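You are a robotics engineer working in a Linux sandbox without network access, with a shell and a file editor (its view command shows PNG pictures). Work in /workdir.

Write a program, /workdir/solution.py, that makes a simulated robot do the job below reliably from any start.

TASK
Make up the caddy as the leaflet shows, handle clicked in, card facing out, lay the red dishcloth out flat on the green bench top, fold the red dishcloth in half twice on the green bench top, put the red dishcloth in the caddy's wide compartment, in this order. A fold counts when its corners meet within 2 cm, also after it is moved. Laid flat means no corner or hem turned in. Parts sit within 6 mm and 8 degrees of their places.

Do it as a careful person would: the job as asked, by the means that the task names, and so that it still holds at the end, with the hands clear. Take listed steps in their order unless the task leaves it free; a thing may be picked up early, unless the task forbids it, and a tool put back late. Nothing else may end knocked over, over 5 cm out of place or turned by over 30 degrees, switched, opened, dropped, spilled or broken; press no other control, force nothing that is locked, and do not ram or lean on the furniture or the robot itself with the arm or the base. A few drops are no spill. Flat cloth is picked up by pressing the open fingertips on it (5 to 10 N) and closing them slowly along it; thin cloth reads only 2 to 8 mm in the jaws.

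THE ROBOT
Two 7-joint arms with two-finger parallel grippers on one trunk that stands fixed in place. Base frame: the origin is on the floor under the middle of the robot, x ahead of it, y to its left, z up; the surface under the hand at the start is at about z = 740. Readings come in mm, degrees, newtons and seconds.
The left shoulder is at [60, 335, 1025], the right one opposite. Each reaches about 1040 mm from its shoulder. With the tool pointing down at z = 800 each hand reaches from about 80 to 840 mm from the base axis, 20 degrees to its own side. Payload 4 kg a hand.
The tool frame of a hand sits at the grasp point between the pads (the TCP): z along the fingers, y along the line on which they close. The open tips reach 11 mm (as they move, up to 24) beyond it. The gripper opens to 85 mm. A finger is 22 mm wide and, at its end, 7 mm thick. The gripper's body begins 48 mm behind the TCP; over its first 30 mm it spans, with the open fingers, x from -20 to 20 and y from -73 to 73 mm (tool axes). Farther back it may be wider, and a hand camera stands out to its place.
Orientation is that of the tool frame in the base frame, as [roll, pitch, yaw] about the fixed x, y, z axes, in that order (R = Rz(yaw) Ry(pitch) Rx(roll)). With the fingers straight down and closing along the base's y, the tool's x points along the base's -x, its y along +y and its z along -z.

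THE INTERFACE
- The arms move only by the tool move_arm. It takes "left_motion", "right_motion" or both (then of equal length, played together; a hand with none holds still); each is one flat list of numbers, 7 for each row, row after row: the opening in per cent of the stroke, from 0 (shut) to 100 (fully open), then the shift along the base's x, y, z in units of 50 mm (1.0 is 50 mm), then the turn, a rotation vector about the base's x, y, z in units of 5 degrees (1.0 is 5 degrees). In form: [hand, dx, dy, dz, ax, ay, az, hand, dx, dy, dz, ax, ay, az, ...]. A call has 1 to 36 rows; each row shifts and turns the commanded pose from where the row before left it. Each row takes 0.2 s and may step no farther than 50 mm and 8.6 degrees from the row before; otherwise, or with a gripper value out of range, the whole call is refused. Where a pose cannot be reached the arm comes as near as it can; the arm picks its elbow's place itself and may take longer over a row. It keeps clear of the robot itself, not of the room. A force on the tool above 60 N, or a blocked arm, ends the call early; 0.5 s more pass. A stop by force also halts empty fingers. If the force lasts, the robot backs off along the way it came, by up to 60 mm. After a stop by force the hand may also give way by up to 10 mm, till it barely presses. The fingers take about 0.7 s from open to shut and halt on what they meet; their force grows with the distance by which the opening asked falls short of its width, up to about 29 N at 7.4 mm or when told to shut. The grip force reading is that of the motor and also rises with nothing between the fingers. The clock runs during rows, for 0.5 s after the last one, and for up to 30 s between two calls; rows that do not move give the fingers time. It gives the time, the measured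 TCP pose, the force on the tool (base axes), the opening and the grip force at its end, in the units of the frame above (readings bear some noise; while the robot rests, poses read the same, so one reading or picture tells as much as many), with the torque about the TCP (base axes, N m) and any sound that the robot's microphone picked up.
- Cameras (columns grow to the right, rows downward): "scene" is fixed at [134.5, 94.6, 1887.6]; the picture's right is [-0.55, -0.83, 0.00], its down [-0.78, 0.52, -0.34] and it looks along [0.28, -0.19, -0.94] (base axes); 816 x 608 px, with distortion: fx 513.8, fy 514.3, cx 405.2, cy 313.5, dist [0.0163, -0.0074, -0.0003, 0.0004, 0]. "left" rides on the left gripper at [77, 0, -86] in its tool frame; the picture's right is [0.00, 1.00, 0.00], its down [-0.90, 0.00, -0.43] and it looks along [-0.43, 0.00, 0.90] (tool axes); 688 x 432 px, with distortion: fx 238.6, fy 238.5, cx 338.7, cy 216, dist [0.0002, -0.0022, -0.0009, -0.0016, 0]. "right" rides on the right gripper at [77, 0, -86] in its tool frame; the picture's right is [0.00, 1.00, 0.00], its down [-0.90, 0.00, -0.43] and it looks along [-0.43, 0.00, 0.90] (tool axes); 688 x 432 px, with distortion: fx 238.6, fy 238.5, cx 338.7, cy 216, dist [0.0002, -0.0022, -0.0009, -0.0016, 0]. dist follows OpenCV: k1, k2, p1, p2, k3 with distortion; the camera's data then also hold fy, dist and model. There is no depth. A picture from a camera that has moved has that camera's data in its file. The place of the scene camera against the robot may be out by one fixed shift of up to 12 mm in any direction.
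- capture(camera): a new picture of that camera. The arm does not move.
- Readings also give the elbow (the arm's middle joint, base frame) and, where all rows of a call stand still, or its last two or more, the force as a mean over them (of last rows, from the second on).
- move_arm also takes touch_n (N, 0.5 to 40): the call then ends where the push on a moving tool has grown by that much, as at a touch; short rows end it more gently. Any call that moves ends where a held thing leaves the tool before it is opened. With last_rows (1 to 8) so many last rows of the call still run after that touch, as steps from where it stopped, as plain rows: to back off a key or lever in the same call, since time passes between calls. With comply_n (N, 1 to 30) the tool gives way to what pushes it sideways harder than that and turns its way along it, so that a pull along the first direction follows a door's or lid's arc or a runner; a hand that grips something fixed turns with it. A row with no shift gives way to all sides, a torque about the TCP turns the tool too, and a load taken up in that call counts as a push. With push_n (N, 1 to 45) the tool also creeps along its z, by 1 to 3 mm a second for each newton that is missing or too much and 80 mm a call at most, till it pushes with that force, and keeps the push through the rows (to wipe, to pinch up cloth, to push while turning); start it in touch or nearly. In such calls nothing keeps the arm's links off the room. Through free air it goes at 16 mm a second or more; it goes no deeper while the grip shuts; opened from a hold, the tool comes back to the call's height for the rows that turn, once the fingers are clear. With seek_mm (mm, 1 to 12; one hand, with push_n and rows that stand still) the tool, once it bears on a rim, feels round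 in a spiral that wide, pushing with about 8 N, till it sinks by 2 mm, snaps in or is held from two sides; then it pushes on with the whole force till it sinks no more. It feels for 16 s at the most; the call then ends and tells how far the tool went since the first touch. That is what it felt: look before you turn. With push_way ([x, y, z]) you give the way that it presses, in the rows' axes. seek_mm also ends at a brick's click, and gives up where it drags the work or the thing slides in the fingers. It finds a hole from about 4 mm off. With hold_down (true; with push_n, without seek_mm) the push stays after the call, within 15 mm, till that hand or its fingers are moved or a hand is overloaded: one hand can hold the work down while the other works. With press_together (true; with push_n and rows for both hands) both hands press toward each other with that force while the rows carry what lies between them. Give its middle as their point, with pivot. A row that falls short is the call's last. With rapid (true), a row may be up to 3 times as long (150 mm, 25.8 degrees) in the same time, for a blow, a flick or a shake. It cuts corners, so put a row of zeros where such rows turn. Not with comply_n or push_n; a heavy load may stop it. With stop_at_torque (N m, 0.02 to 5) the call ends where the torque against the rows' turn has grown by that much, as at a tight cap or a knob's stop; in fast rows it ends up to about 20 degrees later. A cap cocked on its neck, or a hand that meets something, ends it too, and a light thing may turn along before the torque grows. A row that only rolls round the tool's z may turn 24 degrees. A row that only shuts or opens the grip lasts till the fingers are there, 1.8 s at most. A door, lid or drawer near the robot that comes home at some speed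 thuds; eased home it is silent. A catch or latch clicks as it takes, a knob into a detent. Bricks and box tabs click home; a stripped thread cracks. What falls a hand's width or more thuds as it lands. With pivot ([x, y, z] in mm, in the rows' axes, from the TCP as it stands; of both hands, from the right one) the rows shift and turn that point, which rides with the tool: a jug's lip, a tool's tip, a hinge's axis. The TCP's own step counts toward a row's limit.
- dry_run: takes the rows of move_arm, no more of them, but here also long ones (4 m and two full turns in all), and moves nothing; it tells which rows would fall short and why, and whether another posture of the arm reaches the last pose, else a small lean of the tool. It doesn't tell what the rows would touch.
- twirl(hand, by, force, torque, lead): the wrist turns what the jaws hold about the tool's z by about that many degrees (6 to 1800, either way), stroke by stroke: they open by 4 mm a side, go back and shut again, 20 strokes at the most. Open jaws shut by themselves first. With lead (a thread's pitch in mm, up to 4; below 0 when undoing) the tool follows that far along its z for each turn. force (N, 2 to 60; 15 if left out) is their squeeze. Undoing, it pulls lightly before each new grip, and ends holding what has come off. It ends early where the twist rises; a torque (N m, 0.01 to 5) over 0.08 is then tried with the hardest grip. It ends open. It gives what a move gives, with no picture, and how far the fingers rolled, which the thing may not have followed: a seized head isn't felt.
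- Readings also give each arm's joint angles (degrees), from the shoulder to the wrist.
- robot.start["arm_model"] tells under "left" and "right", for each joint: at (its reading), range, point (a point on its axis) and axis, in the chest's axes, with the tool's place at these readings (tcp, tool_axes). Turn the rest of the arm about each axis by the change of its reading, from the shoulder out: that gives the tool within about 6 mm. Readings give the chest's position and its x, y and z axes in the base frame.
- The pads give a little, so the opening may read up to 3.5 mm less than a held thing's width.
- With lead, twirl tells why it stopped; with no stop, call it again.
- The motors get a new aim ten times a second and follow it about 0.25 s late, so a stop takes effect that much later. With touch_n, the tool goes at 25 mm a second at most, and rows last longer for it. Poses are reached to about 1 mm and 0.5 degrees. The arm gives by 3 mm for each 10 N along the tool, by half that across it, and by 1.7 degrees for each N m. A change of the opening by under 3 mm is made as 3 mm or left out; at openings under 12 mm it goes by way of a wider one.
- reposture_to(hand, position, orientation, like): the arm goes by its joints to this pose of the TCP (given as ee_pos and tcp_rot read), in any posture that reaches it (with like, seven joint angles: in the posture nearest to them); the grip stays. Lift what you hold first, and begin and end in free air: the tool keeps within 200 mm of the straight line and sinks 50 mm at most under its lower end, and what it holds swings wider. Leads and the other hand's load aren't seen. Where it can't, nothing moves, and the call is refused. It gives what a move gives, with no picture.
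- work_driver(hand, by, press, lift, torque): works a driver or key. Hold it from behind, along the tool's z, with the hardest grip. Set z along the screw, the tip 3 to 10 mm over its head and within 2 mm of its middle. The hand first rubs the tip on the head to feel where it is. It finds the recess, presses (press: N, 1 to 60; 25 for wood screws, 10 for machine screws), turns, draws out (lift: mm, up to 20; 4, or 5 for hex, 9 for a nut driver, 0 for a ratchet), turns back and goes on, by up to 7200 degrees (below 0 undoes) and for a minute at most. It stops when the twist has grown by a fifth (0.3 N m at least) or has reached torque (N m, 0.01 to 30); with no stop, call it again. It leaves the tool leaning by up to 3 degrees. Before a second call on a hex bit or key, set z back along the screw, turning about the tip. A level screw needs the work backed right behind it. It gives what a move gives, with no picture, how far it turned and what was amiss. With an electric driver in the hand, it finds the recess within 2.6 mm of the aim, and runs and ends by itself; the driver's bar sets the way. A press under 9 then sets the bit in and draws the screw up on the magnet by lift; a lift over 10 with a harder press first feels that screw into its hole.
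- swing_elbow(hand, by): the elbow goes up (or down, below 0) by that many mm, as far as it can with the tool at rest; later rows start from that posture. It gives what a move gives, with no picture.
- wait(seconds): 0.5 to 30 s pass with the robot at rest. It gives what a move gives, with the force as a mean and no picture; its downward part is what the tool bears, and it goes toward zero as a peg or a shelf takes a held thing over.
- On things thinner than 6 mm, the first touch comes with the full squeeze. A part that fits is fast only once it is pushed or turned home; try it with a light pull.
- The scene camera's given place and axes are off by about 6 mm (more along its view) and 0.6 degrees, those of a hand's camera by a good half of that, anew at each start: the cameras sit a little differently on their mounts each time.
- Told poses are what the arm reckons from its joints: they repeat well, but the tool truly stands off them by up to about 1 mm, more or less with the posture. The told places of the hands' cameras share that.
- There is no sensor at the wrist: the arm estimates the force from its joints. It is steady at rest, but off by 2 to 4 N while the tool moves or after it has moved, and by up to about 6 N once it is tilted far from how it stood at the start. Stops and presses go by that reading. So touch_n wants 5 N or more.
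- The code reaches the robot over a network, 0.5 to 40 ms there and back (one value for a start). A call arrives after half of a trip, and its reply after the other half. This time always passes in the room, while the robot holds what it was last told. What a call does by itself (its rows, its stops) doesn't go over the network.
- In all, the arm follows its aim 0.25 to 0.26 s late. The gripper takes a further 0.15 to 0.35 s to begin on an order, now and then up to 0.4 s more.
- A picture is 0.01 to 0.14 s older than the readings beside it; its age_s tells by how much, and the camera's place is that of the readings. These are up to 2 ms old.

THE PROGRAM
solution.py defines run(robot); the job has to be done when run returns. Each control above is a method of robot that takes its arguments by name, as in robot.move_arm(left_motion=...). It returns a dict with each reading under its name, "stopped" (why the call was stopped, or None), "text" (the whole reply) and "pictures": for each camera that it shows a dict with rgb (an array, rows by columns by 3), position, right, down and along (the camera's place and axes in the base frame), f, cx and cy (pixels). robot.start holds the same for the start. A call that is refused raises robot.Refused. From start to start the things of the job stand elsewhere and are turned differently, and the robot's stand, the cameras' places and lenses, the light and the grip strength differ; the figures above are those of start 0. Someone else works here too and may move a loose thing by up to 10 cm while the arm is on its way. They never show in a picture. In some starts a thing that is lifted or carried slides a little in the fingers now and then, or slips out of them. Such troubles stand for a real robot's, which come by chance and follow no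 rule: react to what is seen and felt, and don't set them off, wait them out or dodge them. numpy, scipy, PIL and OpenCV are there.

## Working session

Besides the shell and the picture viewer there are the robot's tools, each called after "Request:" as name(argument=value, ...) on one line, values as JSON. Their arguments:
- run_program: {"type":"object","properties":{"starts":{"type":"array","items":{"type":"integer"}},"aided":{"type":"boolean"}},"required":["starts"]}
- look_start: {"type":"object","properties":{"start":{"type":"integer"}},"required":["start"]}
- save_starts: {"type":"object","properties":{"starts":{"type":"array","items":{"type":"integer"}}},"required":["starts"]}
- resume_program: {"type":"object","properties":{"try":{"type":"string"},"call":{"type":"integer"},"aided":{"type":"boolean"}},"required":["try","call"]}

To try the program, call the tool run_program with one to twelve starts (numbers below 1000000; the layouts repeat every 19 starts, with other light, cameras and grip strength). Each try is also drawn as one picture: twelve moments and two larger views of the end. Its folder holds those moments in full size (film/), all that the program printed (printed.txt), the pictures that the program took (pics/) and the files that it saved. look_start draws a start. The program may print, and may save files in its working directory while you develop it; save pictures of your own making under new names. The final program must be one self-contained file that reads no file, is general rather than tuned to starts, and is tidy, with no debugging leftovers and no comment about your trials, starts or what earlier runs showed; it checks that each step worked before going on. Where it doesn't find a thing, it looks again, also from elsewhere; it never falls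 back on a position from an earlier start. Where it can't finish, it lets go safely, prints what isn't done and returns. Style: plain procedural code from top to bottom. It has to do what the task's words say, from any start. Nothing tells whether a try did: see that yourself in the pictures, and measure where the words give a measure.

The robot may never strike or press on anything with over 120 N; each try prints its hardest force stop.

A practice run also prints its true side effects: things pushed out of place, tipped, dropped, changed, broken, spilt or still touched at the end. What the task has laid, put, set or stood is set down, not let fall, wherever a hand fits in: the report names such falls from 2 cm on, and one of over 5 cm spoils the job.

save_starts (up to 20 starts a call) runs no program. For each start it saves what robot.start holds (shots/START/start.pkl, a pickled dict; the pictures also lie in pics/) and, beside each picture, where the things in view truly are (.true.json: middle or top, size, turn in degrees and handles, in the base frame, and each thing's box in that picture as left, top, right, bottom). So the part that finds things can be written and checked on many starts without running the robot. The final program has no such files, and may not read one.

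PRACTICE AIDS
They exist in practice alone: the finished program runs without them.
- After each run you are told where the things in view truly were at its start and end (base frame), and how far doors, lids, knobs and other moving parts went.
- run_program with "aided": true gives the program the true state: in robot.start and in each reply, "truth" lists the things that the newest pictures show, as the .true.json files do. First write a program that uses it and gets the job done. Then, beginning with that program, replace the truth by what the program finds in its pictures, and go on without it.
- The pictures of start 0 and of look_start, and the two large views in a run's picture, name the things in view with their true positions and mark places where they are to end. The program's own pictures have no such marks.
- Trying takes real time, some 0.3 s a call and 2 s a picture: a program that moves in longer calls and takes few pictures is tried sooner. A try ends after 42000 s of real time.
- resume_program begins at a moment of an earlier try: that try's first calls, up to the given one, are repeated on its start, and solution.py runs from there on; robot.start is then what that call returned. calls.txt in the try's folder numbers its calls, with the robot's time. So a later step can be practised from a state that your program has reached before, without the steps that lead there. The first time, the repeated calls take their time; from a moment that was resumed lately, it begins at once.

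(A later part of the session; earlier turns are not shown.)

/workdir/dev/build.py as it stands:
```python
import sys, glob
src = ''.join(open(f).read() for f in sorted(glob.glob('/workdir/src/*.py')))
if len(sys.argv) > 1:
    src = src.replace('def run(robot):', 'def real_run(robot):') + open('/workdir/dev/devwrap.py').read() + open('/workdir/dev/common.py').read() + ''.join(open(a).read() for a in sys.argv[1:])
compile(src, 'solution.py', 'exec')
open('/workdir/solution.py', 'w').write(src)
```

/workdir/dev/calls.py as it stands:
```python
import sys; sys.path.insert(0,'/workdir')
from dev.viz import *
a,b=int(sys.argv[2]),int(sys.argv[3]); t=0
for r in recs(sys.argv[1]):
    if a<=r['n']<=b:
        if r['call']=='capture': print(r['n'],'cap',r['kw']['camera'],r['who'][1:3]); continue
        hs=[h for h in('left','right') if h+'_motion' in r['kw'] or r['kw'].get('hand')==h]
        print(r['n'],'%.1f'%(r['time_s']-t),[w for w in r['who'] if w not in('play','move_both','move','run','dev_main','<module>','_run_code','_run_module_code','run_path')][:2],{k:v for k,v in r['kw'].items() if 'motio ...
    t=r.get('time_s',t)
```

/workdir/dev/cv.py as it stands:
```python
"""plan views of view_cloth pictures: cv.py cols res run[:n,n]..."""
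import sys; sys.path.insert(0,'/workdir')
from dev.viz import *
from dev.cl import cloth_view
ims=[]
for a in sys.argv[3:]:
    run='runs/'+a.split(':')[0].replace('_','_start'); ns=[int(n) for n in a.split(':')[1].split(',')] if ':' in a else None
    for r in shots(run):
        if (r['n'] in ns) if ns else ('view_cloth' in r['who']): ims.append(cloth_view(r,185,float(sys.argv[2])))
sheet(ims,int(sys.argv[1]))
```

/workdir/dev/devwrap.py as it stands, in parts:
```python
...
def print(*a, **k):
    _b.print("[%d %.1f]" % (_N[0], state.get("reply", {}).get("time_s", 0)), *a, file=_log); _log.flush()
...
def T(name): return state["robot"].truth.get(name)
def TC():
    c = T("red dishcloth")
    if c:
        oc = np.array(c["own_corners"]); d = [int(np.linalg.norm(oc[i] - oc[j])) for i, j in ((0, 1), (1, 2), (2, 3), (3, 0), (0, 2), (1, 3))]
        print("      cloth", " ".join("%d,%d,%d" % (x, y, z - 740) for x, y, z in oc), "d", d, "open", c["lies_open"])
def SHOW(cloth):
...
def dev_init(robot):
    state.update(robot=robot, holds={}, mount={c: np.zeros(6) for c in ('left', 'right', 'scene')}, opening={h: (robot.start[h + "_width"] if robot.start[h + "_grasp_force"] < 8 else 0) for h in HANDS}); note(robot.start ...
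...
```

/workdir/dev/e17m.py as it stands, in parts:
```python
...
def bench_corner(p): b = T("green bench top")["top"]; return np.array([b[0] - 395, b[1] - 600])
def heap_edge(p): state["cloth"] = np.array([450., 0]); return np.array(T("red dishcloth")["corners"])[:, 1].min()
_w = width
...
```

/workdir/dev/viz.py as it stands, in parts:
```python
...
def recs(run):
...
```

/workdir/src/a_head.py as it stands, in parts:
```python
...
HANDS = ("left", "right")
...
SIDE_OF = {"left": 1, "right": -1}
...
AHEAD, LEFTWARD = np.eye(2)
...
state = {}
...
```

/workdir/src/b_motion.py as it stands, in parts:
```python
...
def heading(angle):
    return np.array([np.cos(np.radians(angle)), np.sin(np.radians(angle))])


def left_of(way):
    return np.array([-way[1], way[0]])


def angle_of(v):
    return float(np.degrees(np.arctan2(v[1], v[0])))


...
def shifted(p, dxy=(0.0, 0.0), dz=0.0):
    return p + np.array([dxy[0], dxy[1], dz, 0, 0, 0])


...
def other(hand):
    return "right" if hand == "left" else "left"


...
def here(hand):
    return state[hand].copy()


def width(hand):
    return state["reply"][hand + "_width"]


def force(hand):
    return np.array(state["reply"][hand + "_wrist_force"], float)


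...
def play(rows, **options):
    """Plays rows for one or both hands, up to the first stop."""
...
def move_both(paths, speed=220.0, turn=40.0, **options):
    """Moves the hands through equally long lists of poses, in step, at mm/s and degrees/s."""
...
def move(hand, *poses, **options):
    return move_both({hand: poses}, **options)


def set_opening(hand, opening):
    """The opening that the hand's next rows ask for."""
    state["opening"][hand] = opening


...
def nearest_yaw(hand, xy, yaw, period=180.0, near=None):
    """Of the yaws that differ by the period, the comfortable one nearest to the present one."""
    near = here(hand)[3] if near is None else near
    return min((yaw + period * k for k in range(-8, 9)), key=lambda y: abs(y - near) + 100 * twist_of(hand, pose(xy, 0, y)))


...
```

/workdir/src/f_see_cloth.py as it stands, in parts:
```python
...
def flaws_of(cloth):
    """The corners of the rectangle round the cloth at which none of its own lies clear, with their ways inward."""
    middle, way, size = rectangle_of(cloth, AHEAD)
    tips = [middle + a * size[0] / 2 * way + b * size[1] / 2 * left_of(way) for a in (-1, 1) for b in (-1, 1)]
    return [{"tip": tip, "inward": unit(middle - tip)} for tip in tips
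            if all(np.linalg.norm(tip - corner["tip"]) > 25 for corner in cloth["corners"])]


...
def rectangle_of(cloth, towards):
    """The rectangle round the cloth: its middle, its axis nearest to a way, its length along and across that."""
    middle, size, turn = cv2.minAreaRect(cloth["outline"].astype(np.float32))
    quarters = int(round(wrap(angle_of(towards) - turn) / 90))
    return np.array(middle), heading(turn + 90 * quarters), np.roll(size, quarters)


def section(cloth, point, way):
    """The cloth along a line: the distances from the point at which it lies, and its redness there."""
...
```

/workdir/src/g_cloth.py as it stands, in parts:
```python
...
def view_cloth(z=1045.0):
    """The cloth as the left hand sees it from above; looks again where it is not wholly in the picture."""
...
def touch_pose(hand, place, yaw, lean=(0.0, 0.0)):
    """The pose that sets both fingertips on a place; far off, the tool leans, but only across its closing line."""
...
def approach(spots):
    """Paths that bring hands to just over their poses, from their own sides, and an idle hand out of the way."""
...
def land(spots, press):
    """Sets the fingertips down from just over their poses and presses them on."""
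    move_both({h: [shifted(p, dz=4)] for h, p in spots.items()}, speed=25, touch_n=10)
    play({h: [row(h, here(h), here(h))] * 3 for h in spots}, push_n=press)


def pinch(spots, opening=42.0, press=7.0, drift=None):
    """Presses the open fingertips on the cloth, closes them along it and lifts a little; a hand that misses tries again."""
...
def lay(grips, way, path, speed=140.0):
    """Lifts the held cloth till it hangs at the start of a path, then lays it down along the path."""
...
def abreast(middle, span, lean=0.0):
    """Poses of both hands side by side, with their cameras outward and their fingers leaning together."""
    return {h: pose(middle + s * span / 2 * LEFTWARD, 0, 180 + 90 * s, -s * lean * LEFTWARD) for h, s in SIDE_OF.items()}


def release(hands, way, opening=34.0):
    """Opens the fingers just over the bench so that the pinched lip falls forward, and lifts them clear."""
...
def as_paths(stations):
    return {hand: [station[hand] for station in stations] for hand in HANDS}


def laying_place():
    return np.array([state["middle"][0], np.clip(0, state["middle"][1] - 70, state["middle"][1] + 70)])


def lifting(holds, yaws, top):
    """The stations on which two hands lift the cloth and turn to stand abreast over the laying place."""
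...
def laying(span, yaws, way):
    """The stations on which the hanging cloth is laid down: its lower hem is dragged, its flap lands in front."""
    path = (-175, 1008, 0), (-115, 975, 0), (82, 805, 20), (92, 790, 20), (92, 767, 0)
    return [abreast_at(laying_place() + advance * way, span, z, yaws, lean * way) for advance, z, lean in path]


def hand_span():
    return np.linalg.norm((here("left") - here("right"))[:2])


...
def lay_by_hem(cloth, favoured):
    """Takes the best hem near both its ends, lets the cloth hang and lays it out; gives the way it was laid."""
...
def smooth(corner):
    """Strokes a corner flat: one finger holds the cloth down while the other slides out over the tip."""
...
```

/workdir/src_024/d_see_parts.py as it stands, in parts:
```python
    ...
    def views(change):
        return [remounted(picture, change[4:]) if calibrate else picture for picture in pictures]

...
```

View /workdir/pics/a.png

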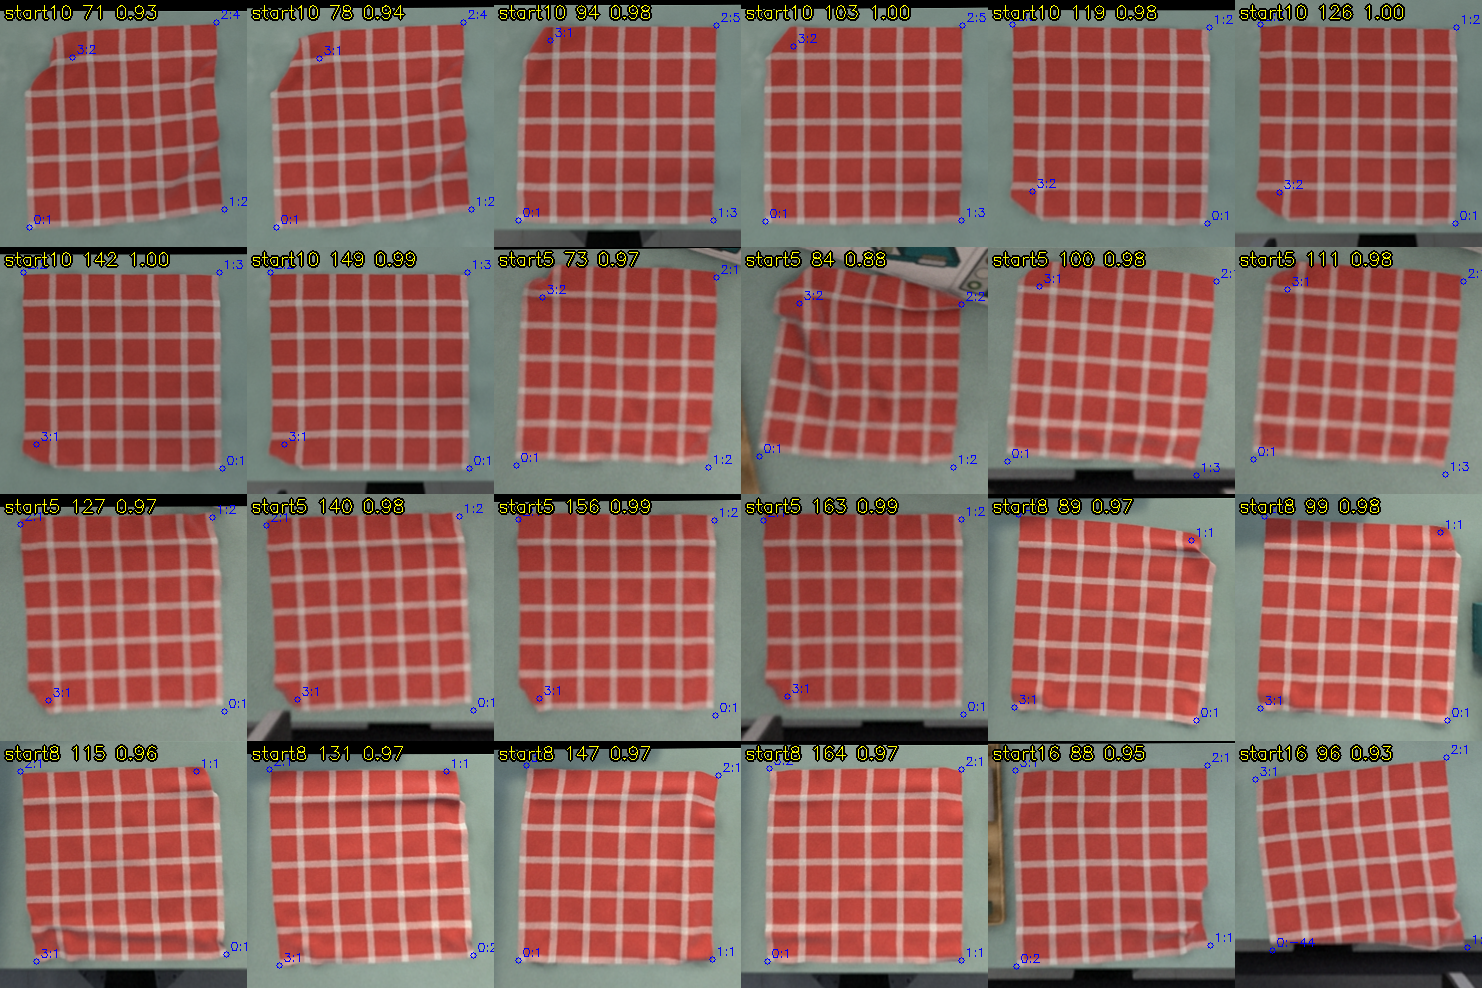

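```bash
cd /workdir; for s in 10 5 8; do echo "== $s"; awk '/STATE/{f=1;next} /FLAT/{f=0} f' runs/026_start$s/log.txt | grep "cloth \|hem\|smooth" | sed 's/array//g; s/np.float64//g' | cut -c1-150 | sed -n 4,24p; done; python dev/calls.py runs/026_start5 73 84
```

```text
== 10
[71 149.6] smooth {'tip': ([621.4, 171.6]), 'inward': ([-0.7, -0.7])}
[78 165.0] hem [(([362. , 144.8]), True), (([ 387. , -113.4]), True)] len 260 worth 418 [-1. -0.]
[86 181.1]       cloth 617,148,216 620,-143,211 631,-153,8 619,110,12 d [291, 203, 263, 207, 366, 321] open 0.12
[87 184.9]       cloth 328,146,1 328,-145,6 583,-152,5 553,95,1 d [291, 255, 248, 230, 392, 329] open 0.85
[94 200.8] smooth {'tip': ([577.9, 144.7]), 'inward': ([-0.7, -0.7])}
[103 217.8] hem [(([341.3, -66.5]), True), (([603.9, -70. ]), True)] len 260 worth 373 [1. 0.]
[111 234.9]       cloth 244,-150,7 278,-145,214 273,147,214 280,118,33 d [209, 292, 183, 271, 363, 319] open 0.14
[112 238.8]       cloth 312,-150,1 571,-145,2 571,148,4 358,118,1 d [259, 293, 215, 271, 394, 338] open 0.88
[119 255.2] smooth {'tip': ([326.7, 154.7]), 'inward': ([ 0.7, -0.7])}
[126 270.6] hem [(([534.4, -85.4]), True), (([538.8, 177.1]), True)] len 260 worth 417 [1. 0.]
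[134 287.5]       cloth 238,-149,7 285,-145,216 281,146,215 279,118,32 d [214, 291, 185, 271, 363, 321] open 0.15
[135 291.3]       cloth 315,-150,1 572,-147,2 572,147,2 357,129,1 d [257, 294, 215, 282, 392, 349] open 0.87
[142 307.3] smooth {'tip': ([324. , 151.2]), 'inward': ([ 0.7, -0.7])}
[149 324.6] hem [(([336.3, 165.6]), False), (([323.9, -93.8]), True)] len 260 worth 391 [-1. -0.]
[157 340.4]       cloth 616,-147,216 651,-117,11 619,176,39 637,123,223 d [210, 296, 192, 270, 368, 320] open 0.12
[158 344.5]       cloth 329,-147,1 582,-128,3 569,168,2 365,118,1 d [253, 296, 210, 267, 396, 328] open 0.85
== 5
[73 159.6] smooth {'tip': ([595.3, 179.4]), 'inward': ([-0.7, -0.7])}
[84 178.2] hem [(([435.4, 257.9]), True), (([420.4,   3.3]), False)] len 260 worth 375 [-1. -0.]
[92 195.8]       cloth 567,146,219 571,-132,217 580,-154,12 554,112,28 d [278, 206, 267, 194, 364, 309] open 0.11
[93 200.2]       cloth 287,147,1 285,-131,2 537,-154,1 509,113,1 d [278, 253, 268, 224, 391, 331] open 0.86
[100 216.8] smooth {'tip': ([535.4, 130.4]), 'inward': ([-0.8, -0.7])}
[111 235.5] hem [(([292. , -58.2]), True), (([546., -80.]), True)] len 260 worth 413 [1. 0.]
[119 252.9]       cloth 215,-150,10 242,-137,218 223,147,215 222,117,24 d [210, 284, 193, 267, 360, 320] open 0.17
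[120 256.7]       cloth 273,-151,1 530,-138,1 531,149,1 303,113,1 d [257, 287, 230, 265, 395, 338] open 0.89
[127 273.9] smooth {'tip': ([279.2, 138.9]), 'inward': ([ 0.7, -0.7])}
[132 286.3] smooth {'tip': ([ 592.6, -148.2]), 'inward': ([-0.7,  0.7])}
[140 305.8] hem [(([496.6, -78.1]), True), (([485.3, 180.6]), True)] len 260 worth 353 [1. 0.]
[148 321.5]       cloth 213,-150,9 235,-145,216 223,147,214 229,104,29 d [208, 292, 190, 255, 361, 311] open 0.13
[149 325.2]       cloth 271,-147,1 529,-147,1 530,147,1 302,117,1 d [258, 294, 229, 265, 391, 348] open 0.88
[156 340.9] smooth {'tip': ([276.6, 147.5]), 'inward': ([ 0.7, -0.7])}
[163 356.4] hem [(([490.8, -85.9]), True), (([488.6, 178.3]), True)] len 260 worth 416 [1. 0.]
[171 373.4]       cloth 195,-147,9 235,-146,215 231,147,215 211,115,27 d [209, 293, 191, 263, 360, 322] open 0.2
[172 377.1]       cloth 272,-146,1 529,-147,2 530,147,1 302,119,1 d [257, 294, 229, 266, 390, 349] open 0.88
== 8
[72 149.1] hem [(([411.8, -66.1]), False), (([644.5, -89.2]), True)] len 245 worth 309 [1. 0.]
[81 167.5]       cloth 352,-139,6 337,-124,216 336,137,217 304,138,12 d [211, 261, 207, 281, 347, 333] open 0.13
[82 171.2]       cloth 362,-120,10 610,-117,1 622,137,1 376,137,1 d [248, 254, 246, 257, 365, 345] open 0.84
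[89 187.5] smooth {'tip': ([ 651. , -164.2]), 'inward': ([-0.6,  0.8])}
[99 211.3] hem [(([451.8,  86.2]), True), (([ 434.9, -177.5]), True)] len 260 worth 408 [-1. -0.]
[107 227.8]       cloth 678,-141,228 701,-113,14 713,154,10 667,127,221 d [217, 267, 217, 268, 368, 318] open 0.17
[108 231.6]       cloth 397,-137,1 622,-107,1 630,157,1 381,132,1 d [226, 264, 250, 269, 375, 339] open 0.81
[115 247.7] hem [(([ 582.3, -103.9]), True), (([572.6, 147.3]), True)] len 257 worth 454 [1. 0.]
[123 265.1]       cloth 316,-157,12 338,-126,219 337,139,217 315,130,7 d [210, 265, 211, 287, 360, 333] open 0.12
[124 268.8]       cloth 373,-158,2 620,-119,5 623,140,1 370,132,1 d [250, 259, 253, 290, 388, 354] open 0.83
[131 286.5] hem [(([658.4, 103.2]), True), (([400.2,  90. ]), True)] len 260 worth 427 [1. 0.]
[139 305.6]       cloth 317,169,10 351,-112,11 334,-150,224 345,143,219 d [283, 217, 293, 212, 384, 329] open 0.12
[140 309.3]       cloth 373,169,1 363,-121,1 612,-151,1 623,137,10 d [290, 250, 288, 252, 399, 366] open 0.87
[147 324.8] hem [(([419.4, 140.4]), True), (([ 424. , -120.3]), True)] len 260 worth 419 [-1. -0.]
[155 342.6]       cloth 679,144,214 682,-144,215 681,-150,12 682,136,8 d [288, 203, 286, 206, 356, 348] open 0.1
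[156 346.3]       cloth 381,144,1 382,-146,1 633,-150,1 636,138,2 d [290, 251, 288, 255, 387, 381] open 0.88
73 cap left ['look', 'view_cloth']
74 4.5 ['smooth', 'lay_out_flat'] {} l n14 [548.9, 135.0, 787.6] w14.1 F[-0.4, 0.0, 1.3] j r n14 [420.0, -535.1, 999.7] w49.8 F[2.0, 1.2, 1.7] j 
75 1.3 ['land', 'smooth'] {'touch_n': 10} l n4 [549.1, 135.7, 768.3] w14.1 F[0.5, -0.6, 2.2] j 
76 1.1 ['land', 'smooth'] {'push_n': 5} l n3 [549.0, 136.0, 766.3] w14.1 F[0.2, 0.5, 2.5] j 
77 4.3 ['slide_fingers', 'smooth'] {'push_n': 5} l n19 [575.0, 159.6, 753.4] w83.2 F[-1.8, 0.3, 5.4] j 
78 1.3 ['smooth', 'lay_out_flat'] {} l n4 [574.5, 160.7, 851.5] w82.5 F[0.9, -0.6, 0.0] j 
79 2.9 ['travel', 'go_to'] {} l n12 [422.1, 34.0, 1044.1] w85.1 F[1.3, 1.5, -0.8] j 
80 cap left ['look', 'view_cloth']
81 1.7 ['travel', 'go_to'] {} l n5 [480.1, 127.3, 1065.9] w85.1 F[0.6, -0.2, 0.4] j 
82 cap left ['look', 'view_cloth']
83 1.5 ['travel', 'go_to'] {} l n4 [515.9, 121.8, 1113.8] w85.1 F[0.0, -0.2, 1.2] j 
84 cap left ['look', 'view_cloth']
```

```bash
cd /workdir
cat > dev/mkstate.py <<'E'
"""mkstate.py run call -> dev/st.py with the state of that try"""
import sys,re; sys.path.insert(0,'/workdir')
from dev.viz import *
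run='runs/'+sys.argv[1].replace('_','_start'); n=int(sys.argv[2])
s=next(l for l in open(run+'/log.txt') if 'STATE' in l).split('STATE ')[1].replace('array','np.array')
c=[tr(r,'red dishcloth') for r in recs(run) if r['n']<=n and tr(r,'red dishcloth')][-1]
open('dev/st.py','w').write('''
def restore(robot):
    dev_init(robot); state.update(%s); state["cloth"] = np.array(%s)
def OC(): return np.array(T("red dishcloth")["own_corners"])
'''%(s.strip(),c['centre'][:2]))
E
cat > dev/e20.py <<'E'
def dev_main(robot):
    restore(robot)
    cloth = view_cloth(); TC()
    flaw = flaws_of(cloth)[0]; print(flaw)
    for press in (2, 6):
        tip = OC()[np.argmin(np.linalg.norm(OC()[:, :2] - flaw["tip"], axis=1))][:2]
        inward = flaw["inward"]; place = tip - 9 * inward
        hand = "left"
        spots = {hand: touch_pose(hand, place, nearest_yaw(hand, place, angle_of(inward) + 90, near=180))}
        set_opening(hand, 0)
        move_both(approach(spots)); land(spots, press); TC()
        for k in range(3):
            move(hand, shifted(here(hand), 12 * inward), speed=20, push_n=press); print(here(hand), force(hand)); TC()
        move(hand, shifted(here(hand), dz=100), speed=150)
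        cloth = view_cloth(); TC()
E
python dev/mkstate.py 026_10 94; cat dev/st.py; python dev/build.py dev/st.py dev/e20.py; sed -n 90,97p runs/026_start10/calls.txt | cut -c1-120
```

```text
def restore(robot):
    dev_init(robot); state.update({'front': np.int64(270), 'middle': np.array([450. ,   1.9]), 'tray edge': np.float64(272.3143795059675), 'caddy': np.array([ 433.7, -403.5,   -0. ]), 'mount': {'left': np.array([ 0.3, -0.6, -3.7, -0. ,  0.1,  0. ]), 'right': np.array([-1. , -1.9, -3. , -0.3, -0.2, -0.1]), 'scene': np.array([0., 0., 0., 0., 0., 0.])}}); state["cloth"] = np.array([425.0, -4.0])
def OC(): return np.array(T("red dishcloth")["own_corners"])
90 191.4 s move_arm
91 192.8 s move_arm
92 196.6 s move_arm
93 200.8 s move_arm
94 200.8 s capture
95 205.2 s move_arm
96 206.5 s move_arm
97 207.6 s move_arm
```

Request:
resume_program(try="026_start10", call=94, aided=true)

```text
start 10: the program ran to its end; ended at 231 s after 20 calls; force stops 0; side effects: none; picture: runs/027_start10/film.png
truly, at the start (base frame, mm): teal caddy middle [525.0, -181.0, 760.0], turned -88.0 degrees; white caddy insert middle [493.0, 390.0, 771.0], turned -6.0 degrees; dish gel bottle middle [401.0, 473.0, 810.0], turned -96.0 degrees; scouring powder tub middle [393.0, 401.0, 796.0], turned -96.0 degrees; pot brush middle [385.0, 329.0, 790.0], turned -96.0 degrees; combo price card middle [332.0, 458.0, 773.0], turned -96.0 degrees; green scouring pad middle [319.0, 347.0, 771.0], turned -96.0 degrees; teal caddy handle middle [557.0, 384.0, 811.0], turned -6.0 degrees; red dishcloth middle [491.0, 35.0, 760.0], its own corners [[448.0, 84.0, 741.0], [418.0, -29.0, 769.0], [491.0, -79.0, 772.0], [585.0, 81.0, 741.0]], 30% lying open; green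 bench top top [670.0, 65.0, 740.0], turned 90.0 degrees; caddy's wide compartment top [515.0, -232.0, 744.0], turned -88.0 degrees; caddy parts tray middle [443.0, 396.0, 755.0], turned -96.0 degrees; caddy leaflet middle [845.0, 15.0, 873.0], turned -92.0 degrees; yellow t-shirt middle [798.0, 459.0, 772.0], its own corners (two of the hem, then the upper outer ends) [[719.0, 455.0, 741.0], [791.0, 463.0, 741.0], [847.0, 361.0, 741.0], [743.0, 536.0, 741.0]], the middle of its top edge [882.0, 436.0, 745.0], 20% lying open
truly, at the end (base frame, mm): teal caddy middle [435.0, -393.0, 760.0], turned 0.0 degrees; white caddy insert middle [493.0, 390.0, 771.0], turned -6.0 degrees; dish gel bottle middle [401.0, 473.0, 810.0], turned -96.0 degrees; scouring powder tub middle [393.0, 401.0, 796.0], turned -96.0 degrees; pot brush middle [385.0, 329.0, 790.0], turned -96.0 degrees; combo price card middle [332.0, 458.0, 773.0], turned -96.0 degrees; green scouring pad middle [319.0, 347.0, 771.0], turned -96.0 degrees; teal caddy handle middle [557.0, 384.0, 811.0], turned -6.0 degrees; red dishcloth middle [423.0, -7.0, 742.0], its own corners [[280.0, 145.0, 741.0], [279.0, -148.0, 743.0], [572.0, -153.0, 744.0], [511.0, 62.0, 742.0]], 93% lying open; caddy's wide compartment top [485.0, -404.0, 744.0], turned 0.0 degrees
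```

```bash
cd /workdir; cat runs/027_start10/log.txt
```

```text
[2 201.9]    see: area 1.03 whole ['0:2/f6', '3:21/f28', '1:2/f7', '2:1/f4'] open 0.98
[2 201.9]       cloth 280,145,1 279,-148,3 572,-153,5 549,96,1 d [293, 293, 250, 273, 417, 363] open 0.98
[2 201.9] {'tip': array([575.9, 145.9]), 'inward': array([-0.7, -0.7])}
[5 208.9]       cloth 280,145,1 279,-148,3 572,-153,5 542,98,1 d [293, 293, 252, 266, 417, 360] open 0.98
[6 210.0] [546.9  94.1 766.5 134.5   0.    0.1] [ 0.5 -0.1  2.2]
[6 210.0]       cloth 280,145,1 279,-148,3 572,-153,4 534,89,1 d [293, 293, 244, 260, 417, 348] open 0.97
[7 211.2] [538.7  86.  766.3 134.6   0.    0.1] [ 0.  -0.7  2.2]
[7 211.2]       cloth 280,145,1 279,-148,3 572,-153,4 526,81,1 d [293, 293, 238, 254, 417, 336] open 0.95
[8 212.3] [529.9  77.8 766.5 134.6  -0.1   0.2] [ 0.8 -0.1  0. ]
[8 212.3]       cloth 280,145,1 279,-148,3 572,-153,4 517,73,1 d [293, 293, 232, 247, 417, 324] open 0.94
[11 216.7]    see: area 1.01 whole ['0:1/f5', '1:1/f6', '2:1/f4'] open 0.96
[11 216.7]       cloth 280,145,1 279,-148,3 572,-153,4 536,81,2 d [293, 293, 236, 263, 417, 344] open 0.96
[14 223.8]       cloth 280,145,1 279,-148,3 572,-153,4 534,83,0 d [293, 293, 239, 261, 417, 344] open 0.96
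[15 224.9] [534.8  79.1 765.8 134.6   0.2   0.1] [ 1.  -0.1  4.8]
[15 224.9]       cloth 280,145,1 279,-148,3 572,-153,4 527,75,0 d [293, 293, 232, 256, 417, 333] open 0.95
[16 226.0] [527.6  71.3 765.9 134.7   0.3   0.1] [2.1 1.  6. ]
[16 226.0]       cloth 280,145,1 279,-148,3 572,-153,4 519,67,0 d [293, 293, 226, 251, 417, 322] open 0.93
[17 227.2] [518.7  63.2 766.  134.6   0.3   0.1] [-0.2  1.9  6.5]
[17 227.2]       cloth 280,145,1 279,-148,3 572,-153,4 510,59,0 d [293, 293, 220, 245, 417, 310] open 0.92
[20 231.4]    see: area 0.98 whole ['0:2/f5', '1:2/f7', '2:1/f4'] open 0.93
[20 231.4]       cloth 280,145,1 279,-148,3 572,-153,4 511,62,2 d [293, 293, 223, 245, 417, 312] open 0.93
```

```bash
cd /workdir; cat > dev/e21.py <<'E'
def shake(step, count, pause=0):
    step = np.array(step, float); seq = [0.5] + [(-1) ** (k + 1) for k in range(count)]; seq.append(-sum(seq))
    rows = []
    for s in seq: rows += [[0, *(s * step / 50), 0, 0, 0]] + [[0] * 7] * pause
    play({h: rows for h in HANDS}, rapid=True); print("shake", step, count, pause, here("left"), width("left"), width("right")); TC()
    play({h: [[0] * 7] * 4 for h in HANDS}); TC()
def hang_and_lay(yaws, longest, way):
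    top = 1040
    move_both(as_paths(lifting({hand: here(hand) for hand in HANDS}, yaws, top)), speed=180)
    play({h: [[0] * 7] * 4 for h in HANDS}); TC()
    shake([70, 0, 0], 4)
    shake([140, 0, 0], 4)
    shake([140, 0, 0], 3, 1)
    stations = laying(longest, yaws, way)
    move_both(as_paths(stations[:1]), speed=180); TC()
    move_both(as_paths(stations[1:]), speed=150); TC()
    state["cloth"] = laying_place() + 20 * way
def dev_main(robot):
    restore(robot)
    cloth = view_cloth(); TC()
    lay_by_hem(cloth, AHEAD)
    view_cloth(); TC()
E
python dev/build.py dev/st.py dev/e21.py
```

```text
(no output)
```

Request:
resume_program(try="026_start10", call=94, aided=true)

```text
start 10: the program ran to its end; ended at 254 s after 25 calls; force stops 0; side effects: none; picture: runs/028_start10/film.png
truly, at the start (base frame, mm): teal caddy middle [525.0, -181.0, 760.0], turned -88.0 degrees; white caddy insert middle [493.0, 390.0, 771.0], turned -6.0 degrees; dish gel bottle middle [401.0, 473.0, 810.0], turned -96.0 degrees; scouring powder tub middle [393.0, 401.0, 796.0], turned -96.0 degrees; pot brush middle [385.0, 329.0, 790.0], turned -96.0 degrees; combo price card middle [332.0, 458.0, 773.0], turned -96.0 degrees; green scouring pad middle [319.0, 347.0, 771.0], turned -96.0 degrees; teal caddy handle middle [557.0, 384.0, 811.0], turned -6.0 degrees; red dishcloth middle [491.0, 35.0, 760.0], its own corners [[448.0, 84.0, 741.0], [418.0, -29.0, 769.0], [491.0, -79.0, 772.0], [585.0, 81.0, 741.0]], 30% lying open; green bench top top [670.0, 65.0, 740.0], turned 90.0 degrees; caddy's wide compartment top [515.0, -232.0, 744.0], turned -88.0 degrees; caddy parts tray middle [443.0, 396.0, 755.0], turned -96.0 degrees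; caddy leaflet middle [845.0, 15.0, 873.0], turned -92.0 degrees; yellow t-shirt middle [798.0, 459.0, 772.0], its own corners (two of the hem, then the upper outer ends) [[719.0, 455.0, 741.0], [791.0, 463.0, 741.0], [847.0, 361.0, 741.0], [743.0, 536.0, 741.0]], the middle of its top edge [882.0, 436.0, 745.0], 20% lying open
truly, at the end (base frame, mm): teal caddy middle [435.0, -393.0, 760.0], turned 0.0 degrees; white caddy insert middle [493.0, 390.0, 771.0], turned -6.0 degrees; dish gel bottle middle [401.0, 473.0, 810.0], turned -96.0 degrees; scouring powder tub middle [393.0, 401.0, 796.0], turned -96.0 degrees; pot brush middle [385.0, 329.0, 790.0], turned -96.0 degrees; combo price card middle [332.0, 458.0, 773.0], turned -96.0 degrees; green scouring pad middle [319.0, 347.0, 771.0], turned -96.0 degrees; teal caddy handle middle [557.0, 384.0, 811.0], turned -6.0 degrees; red dishcloth middle [474.0, -1.0, 742.0], its own corners [[325.0, -149.0, 741.0], [618.0, -146.0, 743.0], [622.0, 147.0, 743.0], [373.0, 115.0, 741.0]], 99% lying open; caddy's wide compartment top [485.0, -404.0, 744.0], turned 0.0 degrees; caddy leaflet middle [845.0, 15.0, 873.0], turned -92.0 degrees
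```

```bash
cd /workdir; cat runs/028_start10/log.txt | sed 's/array//g'
```

```text
[2 202.0]    see: area 1.04 whole ['0:2/f6', '3:21/f27', '1:2/f7', '2:1/f5'] open 0.98
[2 202.0]       cloth 280,145,1 279,-148,3 572,-153,5 549,96,1 d [293, 293, 250, 273, 417, 363] open 0.98
[2 202.0] hem [(([ 294.2, -107. ]), True), (([ 557.3, -113. ]), True)] len 260 worth 372 [1. 0.]
[7 213.0] pinch [('left', ([ 559.3, -114.1,  765.5,  179.5]), 2.4, ([ 1.4, -0.4,  6.1])), ('right', ([ 294.4, -108. ,  765.5,  180.7]), 2.8, ([-0.5, -1.6,  6.2]))]
[10 219.7]       cloth 450,-149,37 459,-144,247 458,147,247 481,128,59 d [210, 291, 190, 279, 363, 331] open 0.09
[11 221.4] shake [70.  0.  0.] 4 0 [ 450.2  131.  1039.2  270.    -0.    -0.1] 2.4 2.8
[11 221.4]       cloth 497,-144,43 462,-146,248 460,147,247 495,133,52 d [207, 293, 198, 277, 357, 342] open 0.13
[12 222.8]       cloth 434,-151,37 459,-145,247 458,147,247 469,130,52 d [211, 292, 196, 283, 365, 337] open 0.1
[13 225.6] shake [140.   0.   0.] 4 0 [ 449.9  131.  1038.8  270.     0.1   -0.1] 2.4 2.8
[13 225.6]       cloth 564,-142,77 461,-146,247 459,147,247 519,141,54 d [198, 293, 202, 287, 351, 350] open 0.33
[14 226.9]       cloth 386,-150,45 459,-145,247 458,147,246 448,124,48 d [214, 292, 199, 280, 365, 334] open 0.21
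[15 230.4] shake [140.   0.   0.] 3 1 [ 449.7  130.7 1039.4  270.    -0.    -0.1] 2.4 2.8
[15 230.4]       cloth 448,-151,37 458,-145,247 459,147,247 463,129,51 d [210, 292, 196, 280, 364, 336] open 0.09
[16 231.7]       cloth 432,-152,38 459,-145,247 459,147,247 478,122,53 d [210, 292, 196, 278, 365, 330] open 0.11
[17 233.4]       cloth 260,-148,5 277,-145,213 273,147,215 278,130,24 d [208, 292, 191, 279, 362, 333] open 0.14
[18 237.3]       cloth 313,-152,1 572,-146,2 571,147,3 359,118,1 d [259, 293, 213, 273, 394, 339] open 0.89
[25 253.9]    see: area 1.04 whole ['2:1/f4', '3:29/f31', '1:1/f5', '0:2/f5'] open 0.99
[25 253.9]       cloth 325,-149,1 618,-146,3 622,147,3 373,115,1 d [293, 293, 251, 268, 419, 357] open 0.99
```

```bash
cd /workdir; cat > dev/tc.py <<'E'
import sys; sys.path.insert(0,'/workdir')
from dev.viz import *
for a in sys.argv[1:]:
  run,rg=a.split(':'); lo,hi=map(int,rg.split('-')); print(run)
  for r in recs('runs/'+run.replace('_','_start')):
    c=tr(r,'red dishcloth')
    if lo<=r['n']<=hi and c and r['call']!='capture':
        hs=[h for h in('left','right') if h+'_motion' in r['kw'] and r[h+'_ee_pos'][2]<990]
        print(r['n'],[w for w in r['who'] if w not in('play','move_both','move','travel')][0],*['%s %d,%d,%d w%.0f'%(h[0],*r[h+'_ee_pos'],r[h+'_width']) for h in hs],'|'," ".join("%d,%d,%d" % (x, y, z - 740) for x, y, z in c['own_corners']),'top',c['top_z']-740)
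E
python dev/tc.py 026_5:73-81 026_16:88-95 026_6:99-107 026_3:90-97
```

```text
026_5
74 smooth l 548,135,787 w14 | 298,186,1 295,-103,2 581,-115,1 551,146,2 top 18.0
75 land l 549,135,768 w14 | 298,186,1 295,-103,2 581,-115,1 554,146,1 top 11.0
76 land l 549,136,766 w14 | 298,186,1 295,-103,2 581,-115,1 554,146,0 top 10.0
77 slide_fingers l 575,159,753 w83 | 345,230,1 341,-59,2 616,-74,1 603,191,0 top 18.0
78 smooth l 574,160,851 w82 | 385,264,1 367,-29,2 624,-41,1 615,196,72 top 105.0
79 go_to | 399,279,1 382,-13,2 627,-24,2 629,219,2 top 28.0
81 go_to | 399,279,1 382,-13,2 627,-24,2 629,219,2 top 28.0
026_16
89 smooth r 267,-127,788 w14 | 220,122,2 251,-169,1 522,-165,1 514,123,1 top 15.0
90 land r 268,-127,768 w14 | 220,122,3 248,-171,5 522,-165,1 514,123,1 top 15.0
91 land r 268,-127,766 w14 | 220,122,3 248,-171,6 522,-165,1 514,123,1 top 15.0
92 slide_fingers r 244,-153,754 w82 | 198,74,-36 211,-213,23 493,-192,1 466,96,1 top 23.0
93 smooth r 244,-153,854 w82 | 207,67,-45 205,-225,-5 490,-194,1 458,93,1 top 15.0
94 go_to | 201,67,-44 205,-225,-5 490,-194,1 458,93,1 top 15.0
95 go_to | 201,67,-44 205,-225,-5 490,-194,1 458,93,1 top 15.0
026_6
100 smooth r 558,-104,787 w14 | 572,145,4 283,113,2 320,-177,1 593,-135,6 top 20.0
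101 land r 559,-104,769 w14 | 571,146,4 283,113,2 320,-177,1 592,-139,10 top 16.0
102 land r 559,-104,766 w14 | 571,146,4 283,113,2 320,-177,1 592,-139,11 top 17.0
103 slide_fingers r 586,-124,753 w82 | 598,102,1 326,84,2 349,-208,1 639,-180,20 top 22.0
104 smooth r 585,-125,852 w82 | 600,96,1 333,71,2 366,-221,1 649,-177,1 top 28.0
105 go_to | 600,96,1 333,71,2 366,-221,1 649,-177,1 top 28.0
106 go_to | 600,96,1 333,71,2 366,-221,1 649,-177,1 top 28.0
026_3
91 smooth l 481,104,788 w14 | 231,145,1 235,-148,1 527,-149,1 494,123,1 top 23.0
92 land l 480,105,767 w14 | 231,145,1 235,-148,1 527,-149,1 488,127,1 top 15.0
93 land l 481,104,766 w14 | 231,145,1 235,-148,1 527,-149,1 489,126,1 top 14.0
94 slide_fingers l 505,128,753 w83 | 263,171,1 275,-123,1 566,-115,1 536,172,0 top 15.0
95 smooth l 504,129,850 w82 | 263,171,1 275,-123,1 566,-115,1 534,171,7 top 15.0
96 go_to | 263,171,1 275,-123,1 566,-115,1 534,171,7 top 15.0
```

```bash
cd /workdir; cat > dev/e22.py <<'E'
def turn_over(cloth, way):
    """way: towards the corner's hem"""
    middle, way, size = rectangle_of(cloth, way)
    line = middle - (size[0] / 2 - 95) * way
    across = left_of(way) * np.sign(way[0])
    ticks = section(cloth, line, across)[0]
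    ends = {"left": line + (ticks[-1] - 15) * across, "right": line + (ticks[0] + 15) * across}
    pinch({h: touch_pose(h, ends[h], angle_of(across) + 90 + 90 * SIDE_OF[h]) for h in HANDS})
    way = AHEAD * np.sign(way[0])
    lay(abreast(laying_place() + 92 * way, hand_span()), way, [(-245, 965, 0), (-190, 935, 0), (-30, 800, 10), (0, 772, 12)])
    release(HANDS, way, 28)
    state["cloth"] = laying_place()
def stroke(cloth, tip):
    middle, way, size = rectangle_of(cloth, LEFTWARD)
    hand = "left" if (tip - middle) @ way > 0 else "right"
    out = SIDE_OF[hand] * way
    into = left_of(way) * np.sign((middle - tip) @ left_of(way))
    spots = {h: touch_pose(h, tip + 15 * into - back * out, 90 + angle_of(way)) for h, back in ((hand, 85), (other(hand), 255))}
    for h in HANDS: set_opening(h, 0)
    move_both(approach(spots)); land(spots, 4); TC()
    for k in range(2):
        move_both({hand: [shifted(here(hand), 55 * out)], other(hand): [here(other(hand))]}, speed=45, push_n=4)
        print([(here(h), force(h)) for h in HANDS]); TC()
    move_both({h: [shifted(here(h), dz=100)] for h in HANDS}, speed=150); TC()
def dev_main(robot):
    restore(robot)
    cloth = view_cloth(); TC()
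    turn_over(cloth, AHEAD)
    cloth = view_cloth(); TC()
    middle, way, size = rectangle_of(cloth, AHEAD)
    stroke(cloth, middle - size[0] / 2 * way + size[1] / 2 * left_of(way))
    cloth = view_cloth(); TC()
    lay_by_hem(cloth, -AHEAD)
    view_cloth(); TC()
E
python dev/build.py dev/st.py dev/e22.py
```

```text
(no output)
```

Request:
resume_program(try="026_start10", call=94, aided=true)

```text
start 10: the program ran to its end; ended at 287 s after 39 calls; force stops 0; side effects: none; picture: runs/029_start10/film.png
truly, at the start (base frame, mm): teal caddy middle [525.0, -181.0, 760.0], turned -88.0 degrees; white caddy insert middle [493.0, 390.0, 771.0], turned -6.0 degrees; dish gel bottle middle [401.0, 473.0, 810.0], turned -96.0 degrees; scouring powder tub middle [393.0, 401.0, 796.0], turned -96.0 degrees; pot brush middle [385.0, 329.0, 790.0], turned -96.0 degrees; combo price card middle [332.0, 458.0, 773.0], turned -96.0 degrees; green scouring pad middle [319.0, 347.0, 771.0], turned -96.0 degrees; teal caddy handle middle [557.0, 384.0, 811.0], turned -6.0 degrees; red dishcloth middle [491.0, 35.0, 760.0], its own corners [[448.0, 84.0, 741.0], [418.0, -29.0, 769.0], [491.0, -79.0, 772.0], [585.0, 81.0, 741.0]], 30% lying open; green bench top top [670.0, 65.0, 740.0], turned 90.0 degrees; caddy's wide compartment top [515.0, -232.0, 744.0], turned -88.0 degrees; caddy parts tray middle [443.0, 396.0, 755.0], turned -96.0 degrees; caddy leaflet middle [845.0, 15.0, 873.0], turned -92.0 degrees; yellow t-shirt middle [798.0, 459.0, 772.0], its own corners (two of the hem, then the upper outer ends) [[719.0, 455.0, 741.0], [791.0, 463.0, 741.0], [847.0, 361.0, 741.0], [743.0, 536.0, 741.0]], the middle of its top edge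 [882.0, 436.0, 745.0], 20% lying open
truly, at the end (base frame, mm): teal caddy middle [435.0, -393.0, 760.0], turned 0.0 degrees; white caddy insert middle [493.0, 390.0, 771.0], turned -6.0 degrees; dish gel bottle middle [401.0, 473.0, 810.0], turned -96.0 degrees; scouring powder tub middle [393.0, 401.0, 796.0], turned -96.0 degrees; pot brush middle [385.0, 329.0, 790.0], turned -96.0 degrees; combo price card middle [332.0, 458.0, 773.0], turned -96.0 degrees; green scouring pad middle [319.0, 347.0, 771.0], turned -96.0 degrees; teal caddy handle middle [557.0, 384.0, 811.0], turned -6.0 degrees; red dishcloth middle [424.0, -5.0, 741.0], its own corners [[576.0, 140.0, 741.0], [565.0, -155.0, 741.0], [273.0, -148.0, 741.0], [282.0, 143.0, 742.0]], 100% lying open; caddy's wide compartment top [485.0, -404.0, 744.0], turned 0.0 degrees
```

```bash
cd /workdir; cat runs/029_start10/log.txt | sed 's/array//g'; python dev/cv.py 4 1.1 029_10
```

```text
[2 201.9]    see: area 1.04 whole ['0:2/f6', '3:21/f27', '1:2/f7', '2:1/f5'] open 0.98
[2 201.9]       cloth 280,145,1 279,-148,3 572,-153,5 549,96,1 d [293, 293, 250, 273, 417, 363] open 0.98
[6 212.9] pinch [('left', ([371.9, 130.4, 765.5, 269.1]), 2.4, ([-0.5,  1.3,  6.3])), ('right', ([ 368.4, -136.3,  765.5,   89.7]), 2.8, ([-2. , -0.1,  7.6]))]
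[8 215.8]       cloth 283,149,129 285,-145,126 263,-149,10 231,118,28 d [294, 118, 269, 117, 321, 285] open 0.16
[9 218.9] laid [('left', ([542.4, 134.2, 771.2]), 2.4), ('right', ([ 542.6, -134.2,  771.5]), 2.8)]
[9 218.9]       cloth 466,148,3 464,-145,5 347,-150,1 353,126,26 d [293, 117, 277, 117, 320, 293] open 0.66
[14 229.6]    see: area 0.74 whole ['0:90/f7', '3:3/f6', '1:88/f8', '2:1/f7'] open 0.7
[14 229.6]       cloth 467,148,3 465,-145,5 348,-149,1 350,140,9 d [293, 117, 289, 117, 319, 307] open 0.7
[17 237.5]       cloth 467,148,3 465,-145,5 348,-149,1 351,142,8 d [293, 117, 291, 116, 319, 308] open 0.7
[18 239.5] [(([361.1, 120. , 765.3, 180.1,   0.3,  -0.4]), ([ 0.3, -2.5,  2.6])), (([ 359.7, -102.5,  765.4,  180.2,    0.1,    0.3]), ([-0.1,  2.3,  4.2]))]
[18 239.5]       cloth 475,162,3 454,-130,5 343,-125,1 363,173,7 d [292, 111, 298, 112, 315, 316] open 0.69
[19 241.4] [(([360.8, 175.6, 765.4, 180.1,   0.3,  -0.3]), ([-0.2, -2. ,  5. ])), (([ 359.6, -102.5,  765.7,  180.2,    0.1,    0.2]), ([0. , 1.5, 2.5]))]
[19 241.4]       cloth 477,176,3 449,-117,5 344,-107,1 365,193,1 d [294, 105, 300, 113, 312, 321] open 0.69
[20 243.5]       cloth 478,179,3 446,-113,5 331,-98,1 361,191,6 d [293, 116, 290, 117, 313, 315] open 0.7
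[23 249.9]    see: area 0.73 whole ['3:2/f6', '0:87/f8', '2:2/f10', '1:89/f8'] open 0.7
[23 249.9]       cloth 478,179,3 446,-113,5 331,-98,1 361,191,6 d [293, 116, 290, 117, 313, 315] open 0.7
[23 249.9] hem [(([398.1, 173. ]), True), (([373.2, -89.1]), True)] len 260 worth 422 [-1. -0.]
[28 260.9] pinch [('left', ([400.1, 172.2, 765.6, 262.6]), 2.8, ([ 1.4, -0.6,  5.5])), ('right', ([374. , -87.7, 765.5,  79.3]), 2.8, ([-1. ,  0.4,  8.2]))]
[31 266.6]       cloth 659,149,8 658,-144,10 616,-149,220 616,142,215 d [293, 214, 291, 211, 368, 354] open 0.16
[32 270.6] laid [('left', ([357.1, 130.6, 766.5]), 2.8), ('right', ([ 357.7, -131.5,  766.8]), 2.8)]
[32 270.6]       cloth 583,148,1 585,-147,1 332,-151,1 327,142,1 d [295, 253, 293, 256, 390, 387] open 0.89
[39 286.7]    see: area 1.05 whole ['3:1/f9', '0:2/f4', '2:3/f13', '1:3/f6'] open 1.0
[39 286.7]       cloth 576,140,1 565,-155,1 273,-148,1 282,143,2 d [295, 292, 291, 294, 418, 410] open 1.0
```

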